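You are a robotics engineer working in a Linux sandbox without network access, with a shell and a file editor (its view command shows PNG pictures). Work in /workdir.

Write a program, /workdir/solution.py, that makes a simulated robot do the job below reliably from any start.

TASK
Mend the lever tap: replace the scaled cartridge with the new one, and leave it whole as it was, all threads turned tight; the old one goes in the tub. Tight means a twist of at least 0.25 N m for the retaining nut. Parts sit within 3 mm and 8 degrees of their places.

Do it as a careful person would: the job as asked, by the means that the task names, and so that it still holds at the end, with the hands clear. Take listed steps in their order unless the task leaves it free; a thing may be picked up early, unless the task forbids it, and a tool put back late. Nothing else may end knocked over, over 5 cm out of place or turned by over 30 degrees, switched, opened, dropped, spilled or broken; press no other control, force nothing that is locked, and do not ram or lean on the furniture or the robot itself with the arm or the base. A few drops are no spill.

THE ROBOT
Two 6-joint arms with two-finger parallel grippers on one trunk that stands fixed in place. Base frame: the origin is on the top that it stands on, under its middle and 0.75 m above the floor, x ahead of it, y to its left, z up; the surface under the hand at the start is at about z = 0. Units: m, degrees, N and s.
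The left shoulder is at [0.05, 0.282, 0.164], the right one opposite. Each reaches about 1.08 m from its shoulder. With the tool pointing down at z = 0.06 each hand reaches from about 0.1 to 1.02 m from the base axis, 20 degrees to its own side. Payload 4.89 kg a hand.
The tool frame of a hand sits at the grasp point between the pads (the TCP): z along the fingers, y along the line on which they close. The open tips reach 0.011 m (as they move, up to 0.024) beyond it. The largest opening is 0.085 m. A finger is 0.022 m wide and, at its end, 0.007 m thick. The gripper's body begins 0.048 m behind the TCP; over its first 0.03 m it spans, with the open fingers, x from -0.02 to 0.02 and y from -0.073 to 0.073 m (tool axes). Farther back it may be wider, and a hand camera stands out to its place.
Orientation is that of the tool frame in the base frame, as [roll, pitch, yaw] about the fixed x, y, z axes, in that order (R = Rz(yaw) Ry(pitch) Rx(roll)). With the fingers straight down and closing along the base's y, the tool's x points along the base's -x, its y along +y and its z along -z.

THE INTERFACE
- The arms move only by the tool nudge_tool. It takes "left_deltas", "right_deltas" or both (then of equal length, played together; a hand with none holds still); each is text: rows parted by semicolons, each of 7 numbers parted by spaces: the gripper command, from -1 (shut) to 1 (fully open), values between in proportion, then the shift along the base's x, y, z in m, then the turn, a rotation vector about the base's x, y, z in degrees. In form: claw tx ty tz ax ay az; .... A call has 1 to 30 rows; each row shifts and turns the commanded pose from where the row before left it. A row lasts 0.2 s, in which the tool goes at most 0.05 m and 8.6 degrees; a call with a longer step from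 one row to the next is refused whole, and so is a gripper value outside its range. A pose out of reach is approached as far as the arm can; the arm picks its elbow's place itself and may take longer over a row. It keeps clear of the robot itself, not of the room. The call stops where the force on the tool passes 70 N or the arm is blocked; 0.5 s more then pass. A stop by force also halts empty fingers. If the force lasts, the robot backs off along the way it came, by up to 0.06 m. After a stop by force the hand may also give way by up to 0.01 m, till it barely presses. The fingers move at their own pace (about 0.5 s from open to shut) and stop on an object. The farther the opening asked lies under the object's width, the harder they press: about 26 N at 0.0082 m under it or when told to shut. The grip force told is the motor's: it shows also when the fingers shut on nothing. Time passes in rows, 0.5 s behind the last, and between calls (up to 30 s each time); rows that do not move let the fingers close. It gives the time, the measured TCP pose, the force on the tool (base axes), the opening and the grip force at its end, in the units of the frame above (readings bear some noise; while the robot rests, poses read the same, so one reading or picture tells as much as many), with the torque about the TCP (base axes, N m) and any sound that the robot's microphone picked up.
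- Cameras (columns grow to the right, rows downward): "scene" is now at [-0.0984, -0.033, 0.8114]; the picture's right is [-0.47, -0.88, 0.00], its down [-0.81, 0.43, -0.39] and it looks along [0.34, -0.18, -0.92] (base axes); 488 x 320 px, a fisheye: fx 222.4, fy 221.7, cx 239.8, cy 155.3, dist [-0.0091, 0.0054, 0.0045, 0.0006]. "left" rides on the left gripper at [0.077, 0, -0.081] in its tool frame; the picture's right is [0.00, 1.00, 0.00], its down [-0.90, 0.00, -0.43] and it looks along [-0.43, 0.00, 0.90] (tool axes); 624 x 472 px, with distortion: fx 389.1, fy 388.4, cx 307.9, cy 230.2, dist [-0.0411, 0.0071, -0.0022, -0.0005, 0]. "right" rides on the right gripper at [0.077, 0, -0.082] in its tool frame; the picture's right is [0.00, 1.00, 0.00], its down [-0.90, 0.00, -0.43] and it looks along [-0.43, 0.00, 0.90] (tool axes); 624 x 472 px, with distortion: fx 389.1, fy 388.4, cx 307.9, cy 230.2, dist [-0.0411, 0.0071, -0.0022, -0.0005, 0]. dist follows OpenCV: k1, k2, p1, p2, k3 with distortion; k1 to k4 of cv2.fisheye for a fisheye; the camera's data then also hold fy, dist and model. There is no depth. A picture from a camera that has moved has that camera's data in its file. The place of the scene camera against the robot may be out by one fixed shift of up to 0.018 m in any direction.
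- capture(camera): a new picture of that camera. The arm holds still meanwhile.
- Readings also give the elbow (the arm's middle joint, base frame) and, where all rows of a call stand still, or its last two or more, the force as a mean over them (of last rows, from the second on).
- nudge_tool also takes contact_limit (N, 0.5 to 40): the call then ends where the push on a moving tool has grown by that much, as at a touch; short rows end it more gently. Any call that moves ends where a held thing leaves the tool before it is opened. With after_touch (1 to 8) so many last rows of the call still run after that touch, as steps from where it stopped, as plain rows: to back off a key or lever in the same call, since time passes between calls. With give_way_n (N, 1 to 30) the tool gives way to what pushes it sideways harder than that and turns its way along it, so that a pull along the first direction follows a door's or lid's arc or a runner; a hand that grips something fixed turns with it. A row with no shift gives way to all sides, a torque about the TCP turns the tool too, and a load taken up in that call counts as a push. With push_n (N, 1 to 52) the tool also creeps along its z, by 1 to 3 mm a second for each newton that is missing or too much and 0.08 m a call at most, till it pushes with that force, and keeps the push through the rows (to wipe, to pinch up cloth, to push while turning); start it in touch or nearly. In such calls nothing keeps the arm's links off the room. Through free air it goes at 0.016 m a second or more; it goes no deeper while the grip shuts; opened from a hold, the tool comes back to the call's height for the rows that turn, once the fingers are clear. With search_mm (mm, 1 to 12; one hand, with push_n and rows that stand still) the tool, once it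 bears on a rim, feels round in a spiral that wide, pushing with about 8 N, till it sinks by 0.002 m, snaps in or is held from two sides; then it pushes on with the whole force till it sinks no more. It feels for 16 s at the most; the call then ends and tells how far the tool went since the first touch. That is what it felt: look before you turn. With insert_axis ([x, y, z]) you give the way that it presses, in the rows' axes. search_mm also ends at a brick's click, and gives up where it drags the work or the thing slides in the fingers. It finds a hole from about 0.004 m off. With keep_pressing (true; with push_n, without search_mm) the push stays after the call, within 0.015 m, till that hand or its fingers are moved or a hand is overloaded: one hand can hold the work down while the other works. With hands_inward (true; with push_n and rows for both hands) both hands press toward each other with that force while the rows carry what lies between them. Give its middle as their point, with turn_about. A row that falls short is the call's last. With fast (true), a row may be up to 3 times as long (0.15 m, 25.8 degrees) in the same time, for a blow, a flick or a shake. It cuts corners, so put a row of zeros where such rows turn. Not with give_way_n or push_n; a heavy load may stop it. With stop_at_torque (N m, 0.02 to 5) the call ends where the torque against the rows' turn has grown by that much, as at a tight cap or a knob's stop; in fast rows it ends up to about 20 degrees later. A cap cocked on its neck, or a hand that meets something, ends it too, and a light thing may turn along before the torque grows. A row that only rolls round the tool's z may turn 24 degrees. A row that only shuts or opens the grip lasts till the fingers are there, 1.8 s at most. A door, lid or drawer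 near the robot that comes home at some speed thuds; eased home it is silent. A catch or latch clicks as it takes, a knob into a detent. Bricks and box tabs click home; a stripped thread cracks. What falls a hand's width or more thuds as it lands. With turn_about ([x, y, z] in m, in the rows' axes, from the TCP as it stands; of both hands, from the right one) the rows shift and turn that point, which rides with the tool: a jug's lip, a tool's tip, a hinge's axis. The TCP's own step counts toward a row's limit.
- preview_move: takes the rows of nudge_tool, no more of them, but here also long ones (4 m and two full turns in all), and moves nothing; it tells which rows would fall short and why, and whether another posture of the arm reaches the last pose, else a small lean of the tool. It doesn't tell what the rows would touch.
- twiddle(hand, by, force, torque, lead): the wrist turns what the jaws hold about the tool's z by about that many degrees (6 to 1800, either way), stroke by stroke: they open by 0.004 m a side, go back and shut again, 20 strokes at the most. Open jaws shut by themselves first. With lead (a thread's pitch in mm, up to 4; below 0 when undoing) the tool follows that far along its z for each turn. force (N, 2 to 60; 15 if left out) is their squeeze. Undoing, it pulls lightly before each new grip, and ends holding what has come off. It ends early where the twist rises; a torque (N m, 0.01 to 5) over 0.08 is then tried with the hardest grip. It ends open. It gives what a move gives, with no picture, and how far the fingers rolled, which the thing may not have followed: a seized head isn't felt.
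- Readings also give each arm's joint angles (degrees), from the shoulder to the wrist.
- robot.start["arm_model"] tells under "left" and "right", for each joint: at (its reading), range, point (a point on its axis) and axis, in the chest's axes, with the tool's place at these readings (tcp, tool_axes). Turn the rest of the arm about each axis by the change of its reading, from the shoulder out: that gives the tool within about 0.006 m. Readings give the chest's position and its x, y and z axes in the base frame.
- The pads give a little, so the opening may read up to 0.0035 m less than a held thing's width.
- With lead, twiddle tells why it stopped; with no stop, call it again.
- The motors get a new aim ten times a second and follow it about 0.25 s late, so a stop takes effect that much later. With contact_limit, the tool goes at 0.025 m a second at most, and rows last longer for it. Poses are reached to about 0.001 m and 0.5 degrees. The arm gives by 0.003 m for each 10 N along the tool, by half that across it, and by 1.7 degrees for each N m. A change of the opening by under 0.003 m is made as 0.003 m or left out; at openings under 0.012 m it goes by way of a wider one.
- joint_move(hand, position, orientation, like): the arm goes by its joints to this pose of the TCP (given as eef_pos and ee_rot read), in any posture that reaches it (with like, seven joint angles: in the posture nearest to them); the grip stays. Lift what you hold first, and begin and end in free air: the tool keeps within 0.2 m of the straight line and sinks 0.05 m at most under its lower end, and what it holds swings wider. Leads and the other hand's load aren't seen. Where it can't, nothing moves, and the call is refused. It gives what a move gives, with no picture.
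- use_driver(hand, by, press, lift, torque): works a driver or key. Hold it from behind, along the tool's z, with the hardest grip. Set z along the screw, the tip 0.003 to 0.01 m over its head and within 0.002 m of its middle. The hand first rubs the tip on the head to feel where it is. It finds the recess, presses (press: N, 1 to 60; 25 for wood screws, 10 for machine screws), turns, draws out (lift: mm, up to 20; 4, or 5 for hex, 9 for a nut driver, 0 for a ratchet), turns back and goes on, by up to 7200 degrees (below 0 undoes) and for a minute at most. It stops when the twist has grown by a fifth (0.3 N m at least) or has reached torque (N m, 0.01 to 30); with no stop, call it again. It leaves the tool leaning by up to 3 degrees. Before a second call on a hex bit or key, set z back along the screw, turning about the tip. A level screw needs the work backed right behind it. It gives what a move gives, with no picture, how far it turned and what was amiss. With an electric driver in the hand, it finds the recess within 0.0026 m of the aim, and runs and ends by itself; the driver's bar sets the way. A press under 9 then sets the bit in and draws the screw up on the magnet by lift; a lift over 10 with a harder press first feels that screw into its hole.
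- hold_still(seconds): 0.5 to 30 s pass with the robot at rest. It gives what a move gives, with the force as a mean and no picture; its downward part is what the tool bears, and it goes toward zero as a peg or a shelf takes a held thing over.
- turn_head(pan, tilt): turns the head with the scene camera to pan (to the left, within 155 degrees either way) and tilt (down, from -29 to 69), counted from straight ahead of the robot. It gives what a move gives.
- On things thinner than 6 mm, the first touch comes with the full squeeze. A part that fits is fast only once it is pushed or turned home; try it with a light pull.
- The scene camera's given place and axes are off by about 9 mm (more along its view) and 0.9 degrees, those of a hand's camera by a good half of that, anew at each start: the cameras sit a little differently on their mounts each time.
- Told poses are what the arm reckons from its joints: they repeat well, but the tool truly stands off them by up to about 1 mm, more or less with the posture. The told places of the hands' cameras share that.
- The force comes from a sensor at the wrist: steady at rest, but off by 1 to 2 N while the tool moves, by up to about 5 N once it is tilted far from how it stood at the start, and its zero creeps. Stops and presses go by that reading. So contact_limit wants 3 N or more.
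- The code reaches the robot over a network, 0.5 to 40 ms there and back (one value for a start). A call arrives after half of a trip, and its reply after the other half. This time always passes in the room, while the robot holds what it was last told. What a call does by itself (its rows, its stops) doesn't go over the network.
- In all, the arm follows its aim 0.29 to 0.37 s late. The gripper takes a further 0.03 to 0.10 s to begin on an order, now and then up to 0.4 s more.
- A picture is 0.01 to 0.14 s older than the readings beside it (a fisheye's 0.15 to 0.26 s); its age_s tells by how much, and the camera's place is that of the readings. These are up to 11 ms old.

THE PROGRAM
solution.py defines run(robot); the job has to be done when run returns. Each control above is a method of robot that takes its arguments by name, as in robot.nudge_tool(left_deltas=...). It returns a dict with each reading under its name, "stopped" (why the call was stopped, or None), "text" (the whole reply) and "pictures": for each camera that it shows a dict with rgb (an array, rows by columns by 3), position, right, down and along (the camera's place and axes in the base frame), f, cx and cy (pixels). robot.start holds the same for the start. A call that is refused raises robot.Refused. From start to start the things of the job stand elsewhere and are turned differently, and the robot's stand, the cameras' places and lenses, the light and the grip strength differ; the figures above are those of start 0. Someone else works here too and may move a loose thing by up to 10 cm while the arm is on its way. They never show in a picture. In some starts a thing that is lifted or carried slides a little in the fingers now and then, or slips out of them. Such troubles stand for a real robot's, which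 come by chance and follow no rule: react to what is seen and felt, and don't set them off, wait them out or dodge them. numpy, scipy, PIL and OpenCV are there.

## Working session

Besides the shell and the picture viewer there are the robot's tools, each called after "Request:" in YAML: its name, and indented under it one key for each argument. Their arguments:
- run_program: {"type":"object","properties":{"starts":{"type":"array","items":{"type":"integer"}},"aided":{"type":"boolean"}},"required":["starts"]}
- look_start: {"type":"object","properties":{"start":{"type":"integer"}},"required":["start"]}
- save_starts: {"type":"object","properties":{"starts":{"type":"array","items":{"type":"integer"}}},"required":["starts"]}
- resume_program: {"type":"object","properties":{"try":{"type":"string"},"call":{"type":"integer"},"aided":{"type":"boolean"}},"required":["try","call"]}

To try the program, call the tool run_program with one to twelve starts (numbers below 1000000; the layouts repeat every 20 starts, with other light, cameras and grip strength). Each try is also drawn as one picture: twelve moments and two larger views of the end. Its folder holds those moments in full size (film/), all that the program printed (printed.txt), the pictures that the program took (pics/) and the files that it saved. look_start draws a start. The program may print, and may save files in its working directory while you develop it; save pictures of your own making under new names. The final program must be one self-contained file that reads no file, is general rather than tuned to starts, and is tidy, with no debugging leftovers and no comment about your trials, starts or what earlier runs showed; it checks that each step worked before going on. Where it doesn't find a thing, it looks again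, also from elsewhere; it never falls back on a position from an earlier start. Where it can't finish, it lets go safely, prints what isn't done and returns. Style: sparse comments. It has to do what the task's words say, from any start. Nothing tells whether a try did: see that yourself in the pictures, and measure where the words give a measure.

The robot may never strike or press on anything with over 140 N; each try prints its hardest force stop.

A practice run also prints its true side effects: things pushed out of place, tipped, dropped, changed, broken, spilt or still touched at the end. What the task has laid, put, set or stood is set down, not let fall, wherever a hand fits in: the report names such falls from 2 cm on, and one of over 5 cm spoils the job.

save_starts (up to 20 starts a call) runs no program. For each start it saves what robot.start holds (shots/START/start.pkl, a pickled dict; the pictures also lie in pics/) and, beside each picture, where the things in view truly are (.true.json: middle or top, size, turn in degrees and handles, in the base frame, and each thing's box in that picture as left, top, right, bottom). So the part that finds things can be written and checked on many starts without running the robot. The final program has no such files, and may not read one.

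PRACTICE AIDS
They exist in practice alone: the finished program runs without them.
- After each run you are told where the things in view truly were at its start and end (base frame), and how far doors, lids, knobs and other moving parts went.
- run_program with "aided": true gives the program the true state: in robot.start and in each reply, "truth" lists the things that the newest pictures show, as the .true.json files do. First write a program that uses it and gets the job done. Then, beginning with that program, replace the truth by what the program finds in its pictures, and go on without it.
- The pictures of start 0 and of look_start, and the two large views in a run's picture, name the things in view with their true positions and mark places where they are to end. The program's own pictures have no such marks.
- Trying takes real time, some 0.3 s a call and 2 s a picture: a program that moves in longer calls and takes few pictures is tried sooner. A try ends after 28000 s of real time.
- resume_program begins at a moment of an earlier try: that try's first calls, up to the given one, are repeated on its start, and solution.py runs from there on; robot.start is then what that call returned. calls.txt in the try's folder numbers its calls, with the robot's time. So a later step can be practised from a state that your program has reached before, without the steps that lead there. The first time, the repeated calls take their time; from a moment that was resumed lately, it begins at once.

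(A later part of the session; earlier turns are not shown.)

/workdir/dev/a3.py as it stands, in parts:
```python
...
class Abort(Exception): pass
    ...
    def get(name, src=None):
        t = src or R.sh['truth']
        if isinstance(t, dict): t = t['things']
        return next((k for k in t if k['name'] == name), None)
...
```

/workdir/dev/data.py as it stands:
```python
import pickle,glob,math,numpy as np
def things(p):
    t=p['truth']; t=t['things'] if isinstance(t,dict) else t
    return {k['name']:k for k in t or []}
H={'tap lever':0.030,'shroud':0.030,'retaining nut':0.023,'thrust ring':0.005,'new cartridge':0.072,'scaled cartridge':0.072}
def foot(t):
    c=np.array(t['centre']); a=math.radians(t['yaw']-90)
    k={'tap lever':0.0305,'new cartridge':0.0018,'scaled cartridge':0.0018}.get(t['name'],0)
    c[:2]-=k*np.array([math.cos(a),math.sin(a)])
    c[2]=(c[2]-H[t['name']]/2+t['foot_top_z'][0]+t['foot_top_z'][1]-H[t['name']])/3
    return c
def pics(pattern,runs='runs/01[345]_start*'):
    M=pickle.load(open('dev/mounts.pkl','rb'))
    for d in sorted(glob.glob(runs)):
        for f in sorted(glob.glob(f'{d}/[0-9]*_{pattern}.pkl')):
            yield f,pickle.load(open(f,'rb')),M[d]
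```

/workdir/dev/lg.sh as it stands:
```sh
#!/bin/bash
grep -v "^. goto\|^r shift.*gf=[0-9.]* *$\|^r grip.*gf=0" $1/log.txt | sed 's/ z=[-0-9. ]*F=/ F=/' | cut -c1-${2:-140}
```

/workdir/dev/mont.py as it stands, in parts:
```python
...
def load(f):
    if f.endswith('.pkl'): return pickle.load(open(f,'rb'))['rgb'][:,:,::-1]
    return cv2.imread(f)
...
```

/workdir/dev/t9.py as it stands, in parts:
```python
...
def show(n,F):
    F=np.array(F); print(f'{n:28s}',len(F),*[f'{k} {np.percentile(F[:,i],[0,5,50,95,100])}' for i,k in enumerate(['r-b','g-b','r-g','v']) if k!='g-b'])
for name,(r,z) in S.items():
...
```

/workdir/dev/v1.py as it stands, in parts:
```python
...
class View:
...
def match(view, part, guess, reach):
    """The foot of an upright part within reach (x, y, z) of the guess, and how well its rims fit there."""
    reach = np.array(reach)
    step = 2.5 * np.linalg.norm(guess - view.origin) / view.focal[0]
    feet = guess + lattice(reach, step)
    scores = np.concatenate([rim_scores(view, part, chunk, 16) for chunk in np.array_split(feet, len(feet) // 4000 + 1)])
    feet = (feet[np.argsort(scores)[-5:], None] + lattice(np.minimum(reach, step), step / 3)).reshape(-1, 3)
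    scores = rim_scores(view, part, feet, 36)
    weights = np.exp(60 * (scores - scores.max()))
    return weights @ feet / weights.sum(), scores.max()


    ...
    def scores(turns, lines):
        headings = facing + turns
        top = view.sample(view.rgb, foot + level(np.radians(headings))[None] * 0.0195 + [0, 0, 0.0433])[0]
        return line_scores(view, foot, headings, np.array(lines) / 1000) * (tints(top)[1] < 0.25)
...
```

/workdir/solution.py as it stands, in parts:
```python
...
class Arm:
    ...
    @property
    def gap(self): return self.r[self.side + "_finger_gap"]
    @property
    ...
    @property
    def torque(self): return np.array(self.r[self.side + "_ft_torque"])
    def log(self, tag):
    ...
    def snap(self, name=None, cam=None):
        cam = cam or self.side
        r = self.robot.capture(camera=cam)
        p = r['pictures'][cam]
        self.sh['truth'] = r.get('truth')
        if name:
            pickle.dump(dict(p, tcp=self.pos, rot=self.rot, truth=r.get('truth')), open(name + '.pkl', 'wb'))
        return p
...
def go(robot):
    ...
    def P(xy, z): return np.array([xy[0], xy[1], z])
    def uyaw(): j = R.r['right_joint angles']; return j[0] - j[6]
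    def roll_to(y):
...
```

```bash
cd /workdir && df -h . | tail -1; du -sh runs; ls runs/015_start4/pics | head -4; cat runs/015_start4/pics/$(ls runs/015_start4/pics | grep json | sed -n 5p); for s in 4 6 11; do echo == $s; grep -n -A60 'TEST retaining' runs/015_start$s/log.txt | grep -E ' (roll|tighten|hold_still|insert|search) ' | cut -c1-150 | sed 's/w=[0-9]* //; s/ z=[-0-9. ]*F/ F/' | tail -n 17; done; python - <<'EOF'
import pickle,glob
p=pickle.load(open(sorted(glob.glob('/workdir/runs/015_start4/*end.pkl'))[0],'rb'))
for t in p['truth']['things'] if isinstance(p['truth'],dict) else p['truth']: print(t)
EOF
```

```text
/dev/vda        252G  2.9G   79G   4% /
1.5G	runs
000_left.json
000_left.png
000_right.json
000_right.png
{"position": [0.1846, 0.0209, 0.3436], "right": [-0.0038, 1.0, 0.0045], "down": [0.9047, 0.0016, 0.4261], "along": [0.4261, 0.0057, -0.9047], "f": 389.1, "cx": 307.9, "cy": 230.2, "fy": 388.4, "dist": [-0.0411, 0.0071, -0.0022, -0.0005, 0], "model": "radial", "age_s": 0.047}== 4
224-r roll t=285.4 p=259.0 18.8 113.7 yaw=179.9 F=-0.1 -0.5 -0.3 T=0.06 -0.03 -0.02 gap=50.8 gf=26.7  
225-r roll t=290.1 p=259.6 19.1 110.2 yaw=-119.9 F=1.7 -0.4 -2.0 T=0.08 0.02 -0.04 gap=50.8 gf=26.3  
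231-r roll t=301.4 p=260.4 20.5 109.8 yaw=-120.1 F=-1.3 2.1 5.5 T=-0.02 0.06 0.02 gap=50.0 gf=24.8  
237-r roll t=312.7 p=259.9 19.6 107.0 yaw=-120.5 F=0.9 -4.0 3.6 T=0.00 0.02 0.02 gap=50.8 gf=26.8  
243-r roll t=326.0 p=260.0 19.5 104.2 yaw=-120.1 F=-1.7 -0.5 3.8 T=-0.15 -0.25 -0.04 gap=50.8 gf=26.1  
249-r roll t=338.1 p=260.1 20.1 102.3 yaw=-120.2 F=-1.2 1.3 1.6 T=-0.15 -0.55 0.02 gap=50.0 gf=24.2  
255-r roll t=348.9 p=259.5 19.3 100.2 yaw=-44.5 F=-3.4 -3.5 1.8 T=0.09 -0.09 -0.31 gap=50.4 gf=25.8 ['STOP : the torque grew by the a
257-r tighten t=350.9 p=259.6 19.4 100.1 yaw=-45.8 F=-3.2 -5.0 1.2 T=0.04 -0.08 0.34 gap=50.4 gf=25.8  
258-r hold_still t=351.9 p=259.6 19.4 100.1 yaw=-45.9 F=-3.6 -5.3 1.7 T=0.06 0.05 0.25 gap=50.4 gf=25.9  
260-r tighten t=353.8 p=259.6 19.4 100.1 yaw=-48.3 F=-0.1 -1.1 -0.1 T=0.25 -0.23 0.35 gap=50.4 gf=25.5  
261-r hold_still t=354.9 p=259.6 19.4 100.1 yaw=-48.4 F=-0.3 -1.3 1.3 T=-0.03 0.01 0.28 gap=50.4 gf=25.4  
263-r tighten t=356.8 p=259.7 19.3 100.2 yaw=-51.3 F=-5.5 -3.2 0.5 T=0.44 -0.35 0.40 gap=50.4 gf=25.2  
264-r hold_still t=357.8 p=259.8 19.4 100.2 yaw=-51.4 F=-5.1 -2.7 0.7 T=0.23 -0.25 0.33 gap=50.4 gf=24.6  
266-r tighten t=359.8 p=259.8 19.5 100.2 yaw=-53.9 F=-0.8 -4.0 0.8 T=-0.11 -0.09 0.57 gap=50.0 gf=24.9  
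267-r hold_still t=360.8 p=259.8 19.5 100.2 yaw=-54.1 F=-1.1 -1.1 0.9 T=0.04 0.04 0.43 gap=50.0 gf=24.8  
269-r tighten t=362.7 p=259.7 19.6 100.2 yaw=-57.0 F=-0.2 -0.1 0.5 T=0.02 -0.08 0.71 gap=50.0 gf=24.7  
270-r hold_still t=363.8 p=259.7 19.6 100.2 yaw=-57.1 F=-0.1 0.2 0.4 T=0.02 -0.06 0.58 gap=50.0 gf=24.8  
== 6
224-r insert t=291.9 p=210.8 20.3 111.6 yaw=-0.4 F=-1.2 -0.5 -0.4 T=-0.02 -0.06 0.03 gap=50.7 gf=34.9 ['STOP : the force on the tool 
226-r roll t=294.6 p=211.7 18.9 111.8 yaw=178.8 F=-3.0 -7.2 0.8 T=0.01 -0.09 -0.55 gap=50.7 gf=33.9  
227-r roll t=298.8 p=211.3 19.3 110.4 yaw=-119.6 F=-4.0 -5.3 2.9 T=-0.02 0.12 0.03 gap=50.7 gf=33.6  
233-r roll t=310.6 p=210.3 18.4 107.9 yaw=-120.3 F=0.0 -6.3 3.3 T=-0.20 -0.06 0.04 gap=50.7 gf=33.4  
239-r roll t=322.6 p=210.2 18.7 104.5 yaw=-120.2 F=-0.5 -4.1 3.1 T=0.21 0.12 -0.03 gap=50.0 gf=30.3  
245-r roll t=335.6 p=210.1 19.0 102.1 yaw=-120.4 F=-0.3 -4.0 3.2 T=0.03 0.01 -0.05 gap=50.7 gf=31.5  
251-r roll t=346.6 p=209.4 18.2 100.2 yaw=-47.7 F=-12.6 -12.1 12.4 T=0.82 -0.81 -0.87 gap=50.7 gf=33.0 ['STOP : the torque grew by t
253-r tighten t=348.4 p=209.6 18.0 100.2 yaw=-47.4 F=-6.1 -1.9 1.3 T=0.14 0.04 0.66 gap=50.7 gf=32.3  
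254-r hold_still t=349.4 p=209.7 18.1 100.2 yaw=-47.5 F=-6.1 -1.9 1.1 T=0.14 0.05 0.56 gap=50.7 gf=32.1  
276-r insert t=371.3 p=207.6 21.7 128.1 yaw=-0.2 F=-0.6 -0.6 0.2 T=0.07 -0.11 0.00 gap=57.0 gf=30.3 ['STOP : the force on the tool ch
278-r search t=378.1 p=208.8 19.3 103.3 yaw=-0.2 F=-1.0 -0.7 1.1 T=0.08 -0.12 0.01 gap=57.0 gf=30.4 ['the right tool went since the 
== 11
258-r hold_still t=341.3 p=259.4 -30.6 99.8 yaw=98.6 F=-1.0 -0.6 0.2 T=-0.17 -0.20 -0.02 gap=50.8 gf=23.5  
260-r tighten t=343.2 p=259.3 -30.6 99.8 yaw=95.8 F=-0.4 -0.4 -0.6 T=0.04 -0.05 0.11 gap=50.8 gf=24.0  
261-r hold_still t=344.2 p=259.3 -30.6 99.8 yaw=95.7 F=-0.8 -0.9 0.3 T=-0.13 -0.19 0.02 gap=50.8 gf=23.8  
263-r tighten t=346.1 p=259.3 -30.6 99.8 yaw=92.7 F=1.4 1.0 0.1 T=0.14 -0.09 -0.10 gap=50.8 gf=23.6  
264-r hold_still t=347.1 p=259.3 -30.6 99.8 yaw=92.7 F=1.3 1.0 -0.1 T=0.19 -0.22 -0.12 gap=50.8 gf=23.9  
266-r tighten t=349.1 p=259.2 -30.6 99.8 yaw=89.6 F=1.1 1.2 -0.4 T=0.08 0.00 -0.11 gap=50.8 gf=23.7  
267-r hold_still t=350.1 p=259.2 -30.6 99.8 yaw=89.6 F=1.7 0.9 -0.8 T=0.16 -0.30 -0.08 gap=50.8 gf=23.5  
269-r tighten t=352.0 p=259.2 -30.6 99.8 yaw=86.5 F=0.9 -0.7 0.5 T=0.25 0.56 -0.01 gap=50.8 gf=23.5  
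270-r hold_still t=353.0 p=259.2 -30.6 99.8 yaw=86.5 F=-2.0 -0.2 0.0 T=-0.12 -0.76 0.00 gap=50.8 gf=23.6  
272-r tighten t=354.9 p=259.2 -30.6 99.8 yaw=83.5 F=-2.0 0.9 -0.9 T=-0.18 -0.81 0.09 gap=50.8 gf=23.6  
273-r hold_still t=355.9 p=259.1 -30.6 99.8 yaw=83.5 F=1.1 0.3 0.2 T=0.18 0.03 -0.16 gap=50.8 gf=24.0  
275-r tighten t=357.8 p=259.1 -30.6 99.8 yaw=80.4 F=2.0 -0.3 -0.9 T=0.46 0.79 -0.26 gap=50.8 gf=24.1  
276-r hold_still t=358.8 p=259.1 -30.6 99.8 yaw=80.4 F=2.1 1.8 -0.1 T=0.08 -0.64 -0.15 gap=50.8 gf=24.3  
278-r tighten t=360.7 p=259.1 -30.5 99.8 yaw=77.3 F=-3.9 -2.2 4.7 T=-0.02 0.03 0.41 gap=50.8 gf=24.1  
279-r hold_still t=361.8 p=259.1 -30.5 99.8 yaw=77.3 F=-0.9 -2.3 4.2 T=0.35 1.29 0.20 gap=50.8 gf=23.1  
281-r tighten t=363.6 p=259.0 -30.4 99.8 yaw=74.6 F=-3.9 -0.3 1.7 T=-0.42 -1.13 0.19 gap=50.8 gf=24.0  
282-r hold_still t=364.7 p=259.0 -30.4 99.8 yaw=74.6 F=-2.9 -1.2 1.5 T=0.20 -0.07 0.35 gap=50.8 gf=24.3  
{'name': 'new cartridge', 'centre': [0.258, 0.02, 0.089], 'size': [0.035, 0.039, 0.072], 'yaw': -93.0, 'tilt': 0, 'foot_top_z': [0.053, 0.125]}
{'name': 'shroud', 'centre': [0.26, 0.02, 0.095], 'size': [0.057, 0.057, 0.03], 'yaw': -90.0, 'tilt': 0, 'foot_top_z': [0.08, 0.11]}
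{'name': 'tap lever', 'centre': [0.229, 0.02, 0.125], 'size': [0.046, 0.107, 0.03], 'yaw': -90.0, 'tilt': 0, 'foot_top_z': [0.11, 0.141]}
{'name': 'scaled cartridge', 'centre': [0.226, -0.12, 0.045], 'size': [0.035, 0.039, 0.072], 'yaw': -90.0, 'tilt': 0, 'foot_top_z': [0.009, 0.081]}
{'name': 'scrap tray', 'top': [0.22, -0.145, 0.009], 'size': [0.114, 0.084], 'yaw': -90.0}
{'name': 'lever tap', 'centre': [0.236, 0.021, 0.048], 'size': [0.14, 0.159, 0.086], 'yaw': -93.0, 'tilt': 0, 'foot_top_z': [0.005, 0.091]}
{'name': 'lever tap kit board', 'centre': [0.285, 0.02, 0.003], 'size': [0.58, 0.25, 0.005], 'yaw': -90.0, 'tilt': 0, 'foot_top_z': [0.0, 0.005]}
{'name': 'tub', 'centre': [0.22, -0.145, 0.02], 'size': [0.12, 0.09, 0.03], 'yaw': -90.0, 'tilt': 0, 'foot_top_z': [0.005, 0.035]}
{'name': 'dry dropping', 'centre': [0.503, 0.297, 0.386], 'size': [0.01, 0.003, 0.002], 'yaw': -90.0, 'tilt': 0, 'foot_top_z': [0.385, 0.387]}
{'name': 'blue cold water paddle', 'centre': [0.45, 0.348, 0.2], 'handles': [[0.433, 0.348, 0.198]], 'moves': 'turns', 'axis': [-0.04, -1.0, 0.0], 'pivot': [0.48, 0.346, 0.208], 'now': -0.0, 'shut_open': [0.0, 20.0]}
{'name': 'grey and yellow cloth', 'centre': [0.573, 0.123, 0.011], 'corners': [[0.65, 0.052, 0.011], [0.668, 0.188, 0.009], [0.442, 0.195, 0.003], [0.488, 0.045, 0.016]], 'top_z': 0.028, 'own_corners': [[0.491, 0.19, 0.003], [0.442, 0.195, 0.003], [0.55, 0.228, 0.003], [0.482, 0.155, 0.008]], 'lies_open': 0.32}
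{'name': 'leaflet', 'centre': [0.573, -0.223, 0.133], 'size': [0.42, 0.193, 0.265], 'yaw': -95.0, 'tilt': 0, 'foot_top_z': [0.0, 0.265]}
```

```bash
cd /workdir && python - <<'EOF'
import pickle
st=pickle.load(open('shots/5/start.pkl','rb'))
m=st['arm_model']
for k,v in m.items():
    print(k, v if not isinstance(v,dict) else '')
    if isinstance(v,dict) and k=='right':
        for a,b in v.items(): print('  ',a,b)
print(m['left'].get('joints',[None])[0], st['chest position'])
EOF
sed -i "s/if k!='g-b'/if k=='g-b'/" dev/t9.py && python dev/t9.py | grep -v '^0 '; grep -h -E 'search|heard|left the tool' runs/015_start{4,25}/log.txt runs/014_start9/log.txt | cut -c1-420 | sed 's/p=.*gf=//' | head -14; grep -h -E ' (set|insert) ' runs/015_start{4,6}/log.txt | cut -c1-130 | head -16
```

```text
left 
right 
   at [42.27, 9.33, 0.0, 83.8, 93.1, 90.01, 42.29]
   range [[-170.0, 170.0], [-95.0, 112.0], [0.0, 0.0], [2.0, 164.0], [-66.0, 273.0], [-170.0, 170.0], [-175.0, 175.0]]
   point [[0.06, -0.42, 0.0], [-0.0328, -0.3179, 0.0], [-0.0328, -0.3179, 0.0], [0.1063, -0.3685, 0.4194], [0.3959, -0.1052, 0.3981], [0.3105, -0.0112, 0.3981], [0.3844, 0.056, 0.298]]
   axis [[0.0, 0.0, 1.0], [-0.6727, 0.74, 0.0], [0.0, 0.0, 0.0], [-0.6727, 0.74, 0.0], [0.6727, -0.74, 0.0], [-0.74, -0.6727, 0.0004], [-0.0002, -0.0003, -1.0]]
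   slides [False, False, False, False, False, False, False]
   tcp [0.3844, 0.056, 0.156]
   tool_axes [[-1.0, 0.0004, 0.0002], [0.0004, 1.0, -0.0003], [-0.0002, -0.0003, -1.0]]
None [-0.0001, -0.0001, 0.1639]
retaining nut hove           44 g-b [0.47 0.47 0.49 0.5  0.5 ]
retaining nut lift           44 g-b [0.43 0.43 0.48 0.5  0.5 ]
thrust ring hove             43 g-b [-0.04 -0.03  0.01  0.04  0.05]
thrust ring lift             41 g-b [-0.04 -0.04  0.01  0.04  0.04]
new cartridge hove           34 g-b [-0.52 -0.51 -0.48 -0.41 -0.4 ]
new cartridge lift           20 g-b [-0.52 -0.52 -0.49 -0.45 -0.42]
scaled cartridge hove        25 g-b [0.16 0.16 0.19 0.21 0.22]
scaled cartridge lift        25 g-b [0.15 0.15 0.19 0.21 0.21]
shroud hove                  44 g-b [-0.06 -0.05  0.05  0.15  0.17]
shroud lift                  44 g-b [-0.07 -0.03  0.1   0.21  0.23]
mat                          56 g-b [-0.28 -0.27 -0.23 -0.2  -0.19]
plate                        28 g-b [-0.15 -0.13 -0.1  -0.05 -0.03]
bench                        28 g-b [-0.08 -0.07 -0.03  0.01  0.03]
tub                          28 g-b [-0.02 -0.01  0.01  0.02  0.03]
scene mat                    80 g-b [-0.27 -0.26 -0.23 -0.18 -0.16]
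r pull w=83 t=40.2 28.1 ['heard: pop']
r pull w=136 t=62.5 28.6 ['heard: pop']
r search w=595 t=260.7 23.7 ['the right tool went since the first touch: [0.0015, -0.0011, -0.008]', 'STOP  it sank and bears again, or is ']
   # searched thrust ring: rel=[ -0.3  -0.3 -20.2] [0.259, 0.019, 0.1] yaw=-90.0 tilt=3
r search w=917 t=392.2 28.5 ['the right tool went since the first touch: [-0.0021, -0.0018, -0.0244]', 'STOP  it sank and bears again, or is ']
   # searched shroud: rel=[ 0.6 -0.8 -7.6] [0.26, 0.019, 0.095] yaw=-90.0 tilt=0
r press32 w=948 t=407.1 28.5 ['heard: snap']
r tug w=952 t=408.6 28.3 ['heard: pop']
r search w=1031 t=438.6 28.7 ['the right tool went since the first touch: [-0.0008, -0.0033, -0.0144]', 'STOP  it sank and bears again, or is ']
   # searched tap lever: rel=[-30.7   0.  -12.1] [0.23, 0.02, 0.125] yaw=-90.0 tilt=0
r pull w=79 t=38.0 26.8 ['heard: pop']
r pull w=133 t=59.5 30.4 ['heard: pop']
r goto w=427 t=189.9 27.4 ['STOP  the held thing left the tool; t']
r pull w=83 t=48.5 40.7 ['heard: pop']
r set w=105 t=48.5 p=374.7 -224.6 29.8 yaw=0.1 z=-0.1 0.3 F=-0.4 -0.4 1.3 T=0.03 -0.06 0.00 gap=45.6 gf=28.0 ['STOP : the force on
   # set tap lever: rel=[-31.7  -0.5 -49.5] [0.343, -0.225, 0.02] yaw=-90.0 tilt=0
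r set w=158 t=70.9 p=378.4 -119.8 27.6 yaw=0.1 z=0.1 -0.2 F=-0.1 -0.5 1.0 T=0.05 -0.05 0.02 gap=56.7 gf=28.1 ['STOP : the force on
   # set shroud: rel=[  0.2   0.2 -47.7] [0.378, -0.12, 0.02] yaw=-90.0 tilt=0
r set w=353 t=146.9 p=360.0 135.1 29.2 yaw=0.2 z=-0.1 -0.0 F=0.0 -0.5 0.2 T=0.05 -0.01 0.00 gap=50.8 gf=27.4 ['STOP : the force on
   # set retaining nut: rel=[  0.1   0.4 -52.2] [0.36, 0.135, 0.017] yaw=144.0 tilt=0
r set w=396 t=166.3 p=309.6 -104.9 28.0 yaw=0.1 z=-0.1 0.3 F=-0.3 -0.3 1.1 T=0.06 -0.06 -0.01 gap=38.4 gf=28.7 ['STOP : the force 
   # set thrust ring: rel=[ -0.2  -0.2 -60.1] [0.309, -0.105, 0.008] yaw=-90.0 tilt=0
r set w=432 t=186.4 p=227.7 -119.9 86.6 yaw=0.1 z=0.3 -0.1 F=0.1 -0.3 0.8 T=0.04 0.02 0.00 gap=10.1 gf=28.9 ['STOP : the force on 
   # set scaled cartridge: rel=[ -1.6  -0.3 -81.5] [0.226, -0.12, 0.045] yaw=-90.0 tilt=0
r insert w=489 t=213.6 p=259.8 20.0 130.0 yaw=-0.1 z=0.2 -0.2 F=-0.4 -0.4 1.5 T=0.08 -0.01 -0.02 gap=10.1 gf=28.4 ['STOP : the for
r insert w=575 t=254.0 p=258.1 20.4 128.5 yaw=-0.2 z=-0.2 -0.1 F=-0.3 -0.6 1.3 T=0.10 -0.06 0.01 gap=38.4 gf=23.4 ['STOP : the for
r insert w=636 t=282.7 p=259.4 18.8 113.8 yaw=0.3 z=0.1 0.1 F=0.1 -0.1 0.3 T=0.01 0.00 0.00 gap=50.8 gf=27.4 ['STOP : the force on
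r insert w=904 t=386.3 p=261.5 21.5 127.1 yaw=-0.0 z=0.1 0.1 F=-0.1 -0.1 1.4 T=0.04 -0.03 -0.01 gap=56.7 gf=28.7 ['STOP : the forc
r insert w=1008 t=432.2 p=261.6 23.1 151.6 yaw=0.1 z=-0.1 -0.2 F=-0.7 -0.4 0.7 T=0.03 -0.09 -0.02 gap=45.6 gf=27.8 ['STOP  the for
r set w=108 t=48.4 p=325.8 -225.1 30.5 yaw=-0.3 z=0.0 0.0 F=-0.1 0.0 0.0 T=0.00 -0.08 0.00 gap=45.5 gf=36.8 ['STOP : the force on 
```

```bash
cd /workdir && cat > dev/core.py <<'EOF'
"""Mends the lever tap with the right hand: strips it, swaps the cartridge and builds it up again."""
import math
from collections import namedtuple
from dataclasses import dataclass
from functools import cached_property

import cv2
import numpy as np
from scipy.optimize import least_squares
from scipy.spatial.transform import Rotation

# Lengths are in m, but rims, skins and the lug are in mm. Angles are in degrees.
# At heading 0 a spout, handle or lug points at the robot; at yaw 0 the hand's camera is on that side.
MAT_TOP, PLATE_TOP, TUB_FLOOR, TUB_RIM = 0.005, 0.015, 0.009, 0.035
DOT_HEIGHT, DOT_RADIUS = 0.023, 0.007
THREAD_START, THREAD_TURN, PITCH = 0.0875, 1425, 0.0015
CAMERA_IN_TOOL = np.array([0.077, 0.0, -0.082])
UPPER_ARM, FOREARM, WRIST_ASIDE, WRIST_BACK, WRIST_RISE = 0.425, 0.392, 0.134, 0.1, 0.078
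ELBOW_ROOM = 0.575
HOVER = 0.045
TRIES = 5


@dataclass(frozen=True)
class Part:
    name: str
    seat: float  # height of its foot on the tap
    hold: float  # height of the TCP over its foot
    width: float  # between the fingers
    radius: float
    height: float
    rims: tuple  # radius, height and half the arc that faces the camera
    skin: tuple  # radius and height of a face, least and most yellowness of it
    clear: float  # fit of the rims that counts as seen
    rest: tuple  # where it is laid aside, from the tap

    @property
    def opening(self):
        return max(self.width + 0.018, 0.04)


CARTRIDGE = ((5, 71.2, 180), (5, 52.3, 70), (12, 51.3, 130), (17.4, 44.5, 130), (17.75, 2.5, 70))
LEVER = Part("lever", 0.109, 0.0255, 0.046, 0.024, 0.023,
             ((7, 23, 180), (23, 18, 180)), (15, 22, -1, 1), 0.45, (0.115, -0.245))
SHROUD = Part("shroud", 0.079, 0.023, 0.057, 0.029, 0.031,
              ((9, 30.3, 180), (28.6, 30.8, 180)), (19, 30, -0.16, 0.33), 0.52, (0.12, -0.15))
NUT = Part("retaining nut", 0.082, 0.0235, 0.050, 0.026, 0.024,
           ((12.8, 23.3, 180), (25.3, 23.4, 180), (25.7, 1, 70)), (19, 23.3, 0.3, 0.7), 0.48, (0.055, -0.12))
RING = Part("thrust ring", 0.097, 0.0236, 0.039, 0.020, 0.005,
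            ((12.7, 4.5, 180), (20.2, 5, 180)), (16.5, 5, -0.1, 0.1), 0.5, (0.09, 0.125))
OLD = Part("scaled cartridge", 0.053, 0.0775, 0.010, 0.022, 0.072,
           CARTRIDGE, (14.7, 44.5, 0.1, 0.3), 0.36, (0.0, 0.12))
NEW = Part("new cartridge", 0.053, 0.0775, 0.010, 0.022, 0.072,
           CARTRIDGE + ((17, 11, 70),), (14.7, 44.5, -0.8, -0.34), 0.34, (0.0, 0.14))
LUG_TOP = [[(18.5, y, 43.3), (21, y, 43.3)] for y in (-3.3, 3.3)] + [[(21, -2.5, 43.3), (21, 2.5, 43.3)]]
LUG_FACE = [[(21, y, 32), (21, y, 43)] for y in (-3.3, 3.3)] + [[(21, -2.5, 30.5), (21, 2.5, 30.5)]]

# A rounded box in its owner's frame: middle along x, half sizes, corner radius and top.
Shape = namedtuple("Shape", "x half_x half_y radius top")
MAT = Shape(0, 0.125, 0.29, 0, MAT_TOP)
BEHIND_MAT = Shape(0.35, 0.2, 0.6, 0, 0.3)
PLATE = Shape(-0.01, 0.065, 0.07, 0, PLATE_TOP)
TAP = (PLATE, Shape(0, 0, 0, 0.029, 0.08), Shape(0, 0, 0, 0.022, 0.092), Shape(-0.055, 0.049, 0.016, 0, 0.082))
TUB = Shape(0, 0.045, 0.06, 0, TUB_RIM)


class Trouble(Exception):
    """A step did not work and may be tried again."""


def wrap(angle):
    return (angle + 180) % 360 - 180


def level(angle):
    angle = np.radians(angle)
    return np.stack([np.cos(angle), np.sin(angle), np.zeros_like(angle)], -1)


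def bearing(vector):
    return np.degrees(np.arctan2(vector[..., 1], vector[..., 0]))


def turned(vector, angle):
    """Vectors turned about the vertical."""
    vector, angle = np.asarray(vector, float), np.asarray(angle, float)
    flat = vector[..., :1] * level(angle) + vector[..., 1:2] * level(angle + 90)
    return flat[..., :2] if vector.shape[-1] == 2 else flat + vector * [0, 0, 1]


def lattice(reach, step):
    ticks = [np.arange(-round(r / s), round(r / s) + 1) * s for r, s in np.broadcast(reach, step)]
    return np.stack(np.meshgrid(*ticks, indexing="ij"), -1).reshape(-1, len(ticks))


def soft_best(candidates, scores, sharpness=60):
    weights = np.exp(sharpness * (scores - scores.max()))
    return weights @ candidates / weights.sum()


def distance_to(shape, pose, points):
    """Level distance of points from a shape whose owner stands at pose (x, y, heading)."""
    local = turned(points[..., :2] - pose[:2], -pose[2]) - (shape.x, 0)
    beyond = np.abs(local) - (shape.half_x, shape.half_y)
    return np.linalg.norm(np.maximum(beyond, 0), axis=-1) + np.minimum(beyond.max(-1), 0) - shape.radius


def upper_hull(heights):
    """Indices of the corners of a taut line laid over evenly spaced heights."""
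    corners = [0]
    while corners[-1] < len(heights) - 1:
        ahead = heights[corners[-1] + 1:] - heights[corners[-1]]
        steps = np.arange(1, len(ahead) + 1)
        corners.append(corners[-1] + 1 + int(np.argmax(ahead / steps + 1e-9 * steps)))
    return corners


def tool_axes(yaw, lean):
    return Rotation.from_euler("ZY", [yaw, 180 - lean], degrees=True)


class View:
    """One picture with the place of its camera."""

    def __init__(self, picture, tcp=None, tool=None, mount=None):
        self.rgb = np.asarray(picture["rgb"], np.float32)
        self.focal = np.array([picture["f"], picture.get("fy", picture["f"])])
        self.centre = np.array([picture["cx"], picture["cy"]])
        self.dist = np.asarray(picture.get("dist", np.zeros(5)), float)
        self.fisheye = picture.get("model") == "fisheye"
        self.told_axes = np.column_stack([picture["right"], picture["down"], picture["along"]])
        self.origin, self.axes = np.array(picture["position"]), self.told_axes
        self.tcp, self.tool = tcp, tool
        if mount is not None:
            self.mounted(mount)

    def mounted(self, mount):
        self.origin = self.tcp + self.tool.apply(CAMERA_IN_TOOL + mount[:3])
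        self.axes = self.told_axes @ Rotation.from_rotvec(mount[3:]).as_matrix()
        return self

    def bend(self, xy):
        k = self.dist
        x, y = xy[..., :1], xy[..., 1:]
        if self.fisheye:
            r = np.hypot(x, y) + 1e-9
            t = np.arctan(r)
            return xy * t * np.polyval([*k[3::-1], 1], t * t) / r
        r2 = np.minimum(x * x + y * y, 2.0)
        skew = [2 * k[2] * x * y + k[3] * (r2 + 2 * x * x), k[2] * (r2 + 2 * y * y) + 2 * k[3] * x * y]
        return xy * (1 + k[0] * r2 + k[1] * r2 * r2) + np.concatenate(skew, -1)

    def project(self, points):
        seen = (points - self.origin) @ self.axes
        return self.centre + self.focal * self.bend(seen[..., :2] / np.maximum(seen[..., 2:], 0.02))

    def on_plane(self, pixels, z):
        seen = (np.asarray(pixels, float) - self.centre) / self.focal
        xy = seen.copy()
        for _ in range(15):
            xy += seen - self.bend(xy)
        ray = np.concatenate([xy, np.ones_like(xy[..., :1])], -1) @ self.axes.T
        return self.origin + ray * (z - self.origin[2]) / np.minimum(ray[..., 2:], -0.05)

    def pixel_size(self, point):
        return np.linalg.norm(point - self.origin) / self.focal[0]

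    def pick(self, image, pixels, outside=0.0):
        flat = pixels.reshape(-1, 2).astype(np.float32)
        rows = np.resize(flat, (len(flat) // 1000 + 1, 1000, 2))
        values = cv2.remap(image, rows, None, cv2.INTER_LINEAR, borderValue=outside)
        return values.reshape(-1, *image.shape[2:])[:len(flat)].reshape(pixels.shape[:-1] + image.shape[2:])

    def sample(self, image, points):
        return self.pick(image, self.project(points), math.nan)

    @cached_property
    def tints(self):
        """How red, how blue and how yellow each pixel is."""
        soft = cv2.GaussianBlur(self.rgb, (0, 0), 0.6)
        r, g, b = np.moveaxis(soft, -1, 0)
        top = soft.max(-1) + 12
        return (r - np.maximum(g, b)) / top, (b - np.maximum(r, g)) / top, (g - b) / top

    @cached_property
    def tensor(self):
        soft = cv2.GaussianBlur(self.rgb, (0, 0), 0.8)
        gx, gy = cv2.Sobel(soft, cv2.CV_32F, 1, 0) / 8, cv2.Sobel(soft, cv2.CV_32F, 0, 1) / 8
        return np.stack([(gx * gx).sum(-1), (gx * gy).sum(-1), (gy * gy).sum(-1)], -1)

    def edges(self, points, tangents):
        """How clearly the picture has an edge through each point along its tangent, from 0 to 1."""
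        pixels = self.project(points)
        u, v = np.moveaxis(self.project(points + 1e-4 * tangents) - pixels, -1, 0)
        xx, xy, yy = np.moveaxis(self.pick(self.tensor, pixels), -1, 0)
        along = np.maximum(xx * u * u + 2 * xy * u * v + yy * v * v, 0) / (u * u + v * v + 1e-12)
        edge = np.maximum(np.sqrt(np.maximum(xx + yy - along, 0)) - 1.5 * np.sqrt(along) - 0.5, 0)
        return edge / (edge + 3)


def in_chunks(score, candidates):
    return np.concatenate([score(chunk) for chunk in np.array_split(candidates, len(candidates) // 3000 + 1)])


def rim_points(view, feet, radius, height, arc, count):
    angles = bearing(view.origin - feet)[:, None] + arc * (2 * np.arange(count) + 1 - count) / count
    return feet[:, None] + (level(angles) * radius + [0, 0, height]) / 1000, level(angles + 90)


def rim_fit(views, part, feet, count):
    """How well the rims of a part that stands at each of these feet show in the pictures."""
    return np.concatenate([view.edges(*rim_points(view, feet, r, z, arc, max(6, round(count * arc / 180))))
                           for view in views for r, z, arc in part.rims], 1).mean(1)


def has_skin(view, part, feet):
    radius, height, least, most = part.skin
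    yellow = view.sample(view.tints[2], rim_points(view, feet, radius, height, 90, 7)[0])
    return ((yellow > least) & (yellow < most)).sum(1) >= 5


def match(views, part, guess, reach):
    """The foot of an upright part within reach (x, y, z) of the guess, and how well its rims fit there."""
    step = 2.5 * views[0].pixel_size(guess)
    feet = guess + lattice(reach, step)
    fits = in_chunks(lambda chunk: rim_fit(views, part, chunk, 16), feet)
    feet = (feet[np.argsort(fits)[-5:], None] + lattice(np.minimum(reach, step), step / 3)).reshape(-1, 3)
    fits = rim_fit(views, part, feet, 36)
    return soft_best(feet, fits), fits.max()


def line_fit(view, origins, headings, lines, count):
    """How well the straight edges of a thing show, for each of its origins and headings."""
    lines, headings = np.asarray(lines, float), np.reshape(headings, (-1, 1))
    along = (np.arange(count) + 0.5)[:, None] / count
    points = (lines[:, None, 0] * (1 - along) + lines[:, None, 1] * along).reshape(-1, 3)
    tangents = np.repeat(lines[:, 1] - lines[:, 0], count, 0)
    tangents /= np.linalg.norm(tangents, axis=1, keepdims=True)
    return view.edges(np.reshape(origins, (-1, 1, 3)) + turned(points, headings), turned(tangents, headings)).mean(1)


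def fit_outline(views, shape, pose, reach):
    """The pose (x, y, heading) of a rectangle within reach of a guess, and how well its edges fit."""
    corners = [(shape.x + i * shape.half_x, j * shape.half_y, shape.top) for i, j in ((1, 1), (1, -1), (-1, -1), (-1, 1))]
    lines = list(zip(corners, corners[1:] + corners[:1]))

    def fit(poses):
        return np.mean([line_fit(view, poses * [1, 1, 0], poses[:, 2], lines, 16) for view in views], 0)

    step = np.array([0.002, 0.002, math.degrees(0.002 / shape.half_y)])
    poses = pose + lattice(reach, step)
    poses = poses[in_chunks(fit, poses).argmax()] + lattice(np.minimum(reach, step), step / 5)
    fits = fit(poses)
    return soft_best(poses, fits, 150), fits.max()


def fit_dot(view, middle, heading):
    """Fits the lever's red and blue dot: its middle, the lever's heading and how well it fits."""
    cells = lattice((0.0105, 0.0105, 0), 0.00035)
    rgb = np.nan_to_num(view.sample(view.rgb, middle + cells))
    tint = rgb[:, 0] - rgb[:, 2]
    soft = 0.7 * view.pixel_size(middle)

    def fit(x):
        offsets = cells - [x[0], x[1], 0]
        inside = 0.5 + 0.5 * np.tanh((DOT_RADIUS - np.linalg.norm(offsets, axis=1)) / soft)
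        left = 0.5 + 0.5 * np.tanh(offsets @ level(x[2] + 90) / soft)
        basis = np.column_stack([inside * left, inside * (1 - left), 1 - inside])
        levels = np.linalg.lstsq(basis, tint, rcond=None)[0]
        return basis @ levels - tint, levels

    x = least_squares(lambda x: fit(x)[0], [0, 0, heading], x_scale=[0.001, 0.001, 6], max_nfev=25).x
    miss, (red, blue, _) = fit(x)
    return middle + [x[0], x[1], 0], wrap(x[2]), (1 - miss.var() / (tint.var() + 1)) * (red > 15 and blue < -15)


def find_dot(view, z):
    """The middle of the lever's dot at this height and the lever's heading, or None."""
    red, blue, _ = view.tints
    _, _, stats, spots = cv2.connectedComponentsWithStats((red > 0.25).astype(np.uint8))
    cells = lattice((0.011, 0.011, 0), 0.0005)
    best, least = None, 0.75
    for area, spot in zip(stats[1:, 4], spots[1:]):
        point = view.on_plane(spot, z)
        other_half = cells[view.sample(blue, point + cells) > 0.25]
        if 20e-6 < area * view.pixel_size(point) ** 2 < 250e-6 and len(other_half) >= 80:
            across = -np.median(other_half, axis=0)
            middle, heading, fit = fit_dot(view, point - across / 2, bearing(across) - 90)
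            if fit > least:
                best, least = (middle, heading), fit
    return best


def lug_heading(view, foot):
    """The new cartridge's heading by its lug, and whether the lug was seen face on."""
    facing = bearing(view.origin - foot)
    for lines, reach, least in ((LUG_FACE, 35, 0.58), (LUG_TOP, 150, 0.35)):
        ways = facing + np.arange(-reach, reach + 0.1, 0.5)
        pale = view.sample(view.tints[1], foot + level(ways) * 0.0195 + [0, 0, 0.0433]) < 0.25
        fits = line_fit(view, foot, ways, np.array(lines) / 1000, 5) * pale
        if fits.max() > least:
            near = np.abs(ways - ways[fits.argmax()]) < 10
            return wrap(soft_best(ways[near], fits[near]) - 180), lines is LUG_FACE
    return facing, False  # hidden behind the stem


def find_mat(view):
    """The middle of the blue mat in the head's picture, or None."""
    cells = lattice((0.35, 0.6, 0), 0.01).reshape(71, 121, 3) + [0.42, 0, MAT_TOP]
    r, g, b = np.moveaxis(view.sample(view.rgb, cells), -1, 0)
    navy = ((b - r > 0.2 * (b + 12)) & (g < 115)).astype(np.float32)
    cover = cv2.boxFilter(navy, -1, (59, 25), borderType=cv2.BORDER_CONSTANT)
    return soft_best(cells.reshape(-1, 3), cover.ravel())[:2] if cover.max() > 0.35 else None


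def find_tub(view):
    """The pose of the red tub, or None."""
    outlines = cv2.findContours((view.tints[0] > 0.3).astype(np.uint8), cv2.RETR_EXTERNAL, cv2.CHAIN_APPROX_NONE)[0]
    if not outlines:
        return None
    rim = view.on_plane(max(outlines, key=cv2.contourArea)[:, 0], TUB_RIM)
    middle, sides, angle = cv2.minAreaRect(rim[:, :2].astype(np.float32))
    heading = (angle + 90 * (sides[0] > sides[1]) + 90) % 180 - 90
    pose, fit = fit_outline([view], TUB, np.r_[middle, heading], (0.014, 0.014, 4))
    return pose if fit > 0.4 else None


def calibrate(views, pixels, guess):
    """The camera's true seat on the hand and the dot's place, from pictures of the dot all round."""
    def errors(x):
        misses = [view.mounted(x[:6]).project(x[6:]) - pixel for view, pixel in zip(views, pixels)]
        return np.r_[np.ravel(misses) / 0.4, x[:3] / 0.004, x[3:6] / 0.008, (x[8] - guess[2]) / 0.0007]

    best = least_squares(errors, np.r_[np.zeros(6), guess], x_scale=0.001, loss="soft_l1", f_scale=2).x
    return best[:6], best[6:], 0.4 * np.median(np.abs(errors(best)[:2 * len(views)]))


class Hand:
    """One arm; a pose is x, y, z, yaw and the lean of the fingers away from the camera's side."""

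    def __init__(self, robot, side, reply):
        self.robot, self.side, self.reply = robot, side, reply
        self.base = np.array(robot.start["arm_model"][side]["point"][0][:2])
        self.opening = 0.085
        self.heard = ""

    def read(self, name):
        return np.array(self.reply[f"{self.side}_{name}"], float)

    @property
    def pos(self):
        return self.read("eef_pos")

    @property
    def tool(self):
        return Rotation.from_euler("xyz", self.read("ee_rot"), degrees=True)

    @property
    def yaw(self):
        joints = self.read("joint angles")
        rough = joints[0] - joints[6]
        return rough + wrap(bearing(self.tool.apply([0, 1, 0])) - 90 - rough)

    @property
    def pose(self):
        return np.r_[self.pos, self.yaw, math.degrees(math.asin(self.tool.apply([0, 0, 1]) @ level(self.yaw)))]

    def pan(self, xy):
        """The shoulder's pan with the tool over this place; the wrist rolls 160 degrees to either side of it."""
        out = np.asarray(xy)[:2] - self.base
        return bearing(out) - math.degrees(math.asin(min(WRIST_ASIDE / np.linalg.norm(out), 1)))

    def nearest_yaw(self, xy, yaw):
        pan = self.pan(xy)
        return pan + float(np.clip(wrap(yaw - pan), -160, 160))

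    def elbow_y(self, pos):
        out = math.sqrt(max(np.sum((pos[:2] - self.base) ** 2) - WRIST_ASIDE ** 2, 0)) - WRIST_BACK
        span = math.hypot(out, pos[2] + WRIST_RISE)
        bend = math.acos(min((UPPER_ARM ** 2 + span ** 2 - FOREARM ** 2) / (2 * UPPER_ARM * span), 1))
        return self.base[1] + UPPER_ARM * math.cos(math.atan2(pos[2] + WRIST_RISE, out) + bend) * level(self.pan(pos))[1]

    def play(self, steps, **guards):
        """Plays rows of shift and turn; tells whether one of the guards ended them."""
        claw = 2 * self.opening / 0.085 - 1
        for first in range(0, len(steps), 30):
            rows = "; ".join(" ".join(f"{v:.6f}" for v in (claw, *step)) for step in steps[first:first + 30])
            self.reply = self.robot.nudge_tool(**{f"{self.side}_deltas": rows}, **guards)
            self.heard += "".join(line for line in self.reply["text"].splitlines() if "heard" in line)
            stopped = self.reply["stopped"]
            if stopped and (not guards or "left the tool" in stopped):
                raise Trouble(stopped)
            if stopped:
                return True
        return False

    def follow(self, poses, pace=0.035):
        here, axes, steps = self.pose, self.tool, []
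        for goal in np.atleast_2d(poses):
            change = goal - here
            count = max(1, math.ceil(max(np.linalg.norm(change[:3]) / pace, np.linalg.norm(change[3:]) / 7.5)))
            for k in range(1, count + 1):
                before, axes = axes, tool_axes(*(here + change * k / count)[3:])
                steps.append([*change[:3] / count, *(axes * before.inv()).as_rotvec(degrees=True)])
            here = goal
        self.play(steps)
        if np.linalg.norm(self.pos - here[:3]) > 0.004 or abs(self.yaw - here[3]) > 4:
            raise Trouble("the hand fell short of its aim")

    def rise(self, height, pace=0.02, **guards):
        count = max(1, math.ceil(abs(height) / pace))
        return self.play([[0, 0, height / count, 0, 0, 0]] * count, **guards)

    def feel_down(self, z, pace=0.002):
        """Lowers the tool till it touches or comes to this height; tells whether it touched."""
        return self.rise(z - self.pos[2], pace, contact_limit=4)

    def roll(self, angle, rise=0.0, pace=23, **guards):
        count = max(1, math.ceil(abs(angle) / pace))
        return self.play([[0, 0, rise / count, 0, 0, angle / count]] * count, **guards)

    def stay(self, count=1, **guards):
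        return self.play([[0] * 6] * count, **guards)

    def spread(self, opening):
        if abs(opening - self.opening) > 0.0005:
            self.opening = opening
            self.stay()

    def holds(self, part):
        return self.opening < part.width and -0.004 < self.read("finger_gap") - part.width < 0.003

    def close_on(self, part):
        self.spread(min(self.opening, part.width + 0.005))
        self.spread(part.width - 0.009)
        if not self.holds(part):
            raise Trouble(f"the fingers missed the {part.name}")

    def twist(self):
        """The torque against a clockwise turn, as a mean over three readings."""
        readings = [self.read("ft_torque")[2]]
        for _ in range(2):
            self.stay()
            readings.append(self.read("ft_torque")[2])
        return float(np.mean(readings))

    def outline(self, opening):
        """The hand as level discs: x, y and height from the TCP at yaw 0, and radius."""
        half = opening / 2
        tip = np.interp(opening, (0.01, 0.039, 0.057, 0.085), (0.024, 0.0227, 0.0197, 0.011))
        discs = [(0.007, half + 0.004, -tip, 0.005), (-0.007, half + 0.004, -tip, 0.005),
                 (0, half + 0.01, 0.005, 0.012), (0, half + 0.02, 0.025, 0.016), (0, 0.053, 0.048, 0.021),
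                 (0, 0.018, 0.048, 0.022), (-0.08, 0.02, 0.063, 0.03), (0, 0, 0.078, 0.04)]
        return np.array([(x, side * y, z, r) for x, y, z, r in discs for side in (1, -1)])


class Job:
    def __init__(self, robot):
        self.robot = robot
        self.hand = Hand(robot, "right", robot.start)
        self.other = Hand(robot, "left", robot.start)
        self.mount = np.zeros(6)
        self.mat = self.tap = self.tub = None  # poses: x, y, heading
        self.feet, self.headings = {}, {}  # of the parts that are not in the hand
        self.load, self.load_turn = None, 0.0  # the part in the hand, and its heading less the hand's yaw

    # The room as far as it is known

    def on_tap(self, part):
        return part in self.feet and self.feet[part][2] > 0.04

    def ground(self, xy):
        height = np.zeros(np.shape(xy)[:-1])
        for shape, pose, top in ((MAT, self.mat, MAT_TOP), (TUB, self.tub, TUB_FLOOR), (PLATE, self.tap, PLATE_TOP)):
            height = np.where(distance_to(shape, pose, xy) < 0, top, height)
        return height

    def obstacles(self, but):
        yield from ((shape, self.tap) for shape in TAP)
        yield from ((shape, self.mat) for shape in (MAT, BEHIND_MAT))
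        for turn, out, half in ((0, TUB.half_x, TUB.half_y), (90, TUB.half_y, TUB.half_x)):
            yield from ((Shape(side * (out - 0.002), 0, half, 0.002, TUB_RIM), self.tub + [0, 0, turn]) for side in (1, -1))
        yield Shape(0.07, 0.07, 0, 0.085, 0.3), np.r_[self.other.base, 40]
        for part, foot in self.feet.items():
            if part is but:
                continue
            pose = np.r_[foot[:2], self.headings.get(part, 0)]
            yield Shape(0, 0, 0, 0.006 if part in (OLD, NEW) else part.radius, foot[2] + part.height), pose
            if part in (OLD, NEW):
                yield Shape(0, 0, 0, 0.018, foot[2] + 0.045), pose
            if part is LEVER:
                yield Shape(-0.05, 0.034, 0.012, 0, foot[2] + 0.032), pose

    def lowest(self, poses, discs, room, but=None):
        """For each pose, the least height of the TCP at which these discs clear everything."""
        points = poses[:, None, :2] + turned(discs[:, :2], poses[:, 3:4])
        heights = np.zeros(points.shape[:2]) - discs[:, 2]
        for shape, pose in self.obstacles(but):
            over = distance_to(shape, pose, points) < discs[:, 3] + room
            heights = np.where(over, np.maximum(heights, shape.top - discs[:, 2]), heights)
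        return heights.max(1)

    def footprint(self, part, depth):
        discs = [(0, 0, -depth, part.radius)]
        if part is LEVER:
            discs += [(*turned((-out, 0), self.load_turn), 0.012 - depth, 0.016) for out in (0.035, 0.055, 0.072)]
        return np.array(discs)

    def clear_height(self, poses):
        discs = self.hand.outline(self.hand.opening)
        if self.load:  # as low as it could hang after a slide
            discs = np.vstack([discs, self.footprint(self.load, self.load.height + 0.022)])
        return self.lowest(np.atleast_2d(poses), discs, 0.008) + 0.008

    def has_elbow_room(self, pos):
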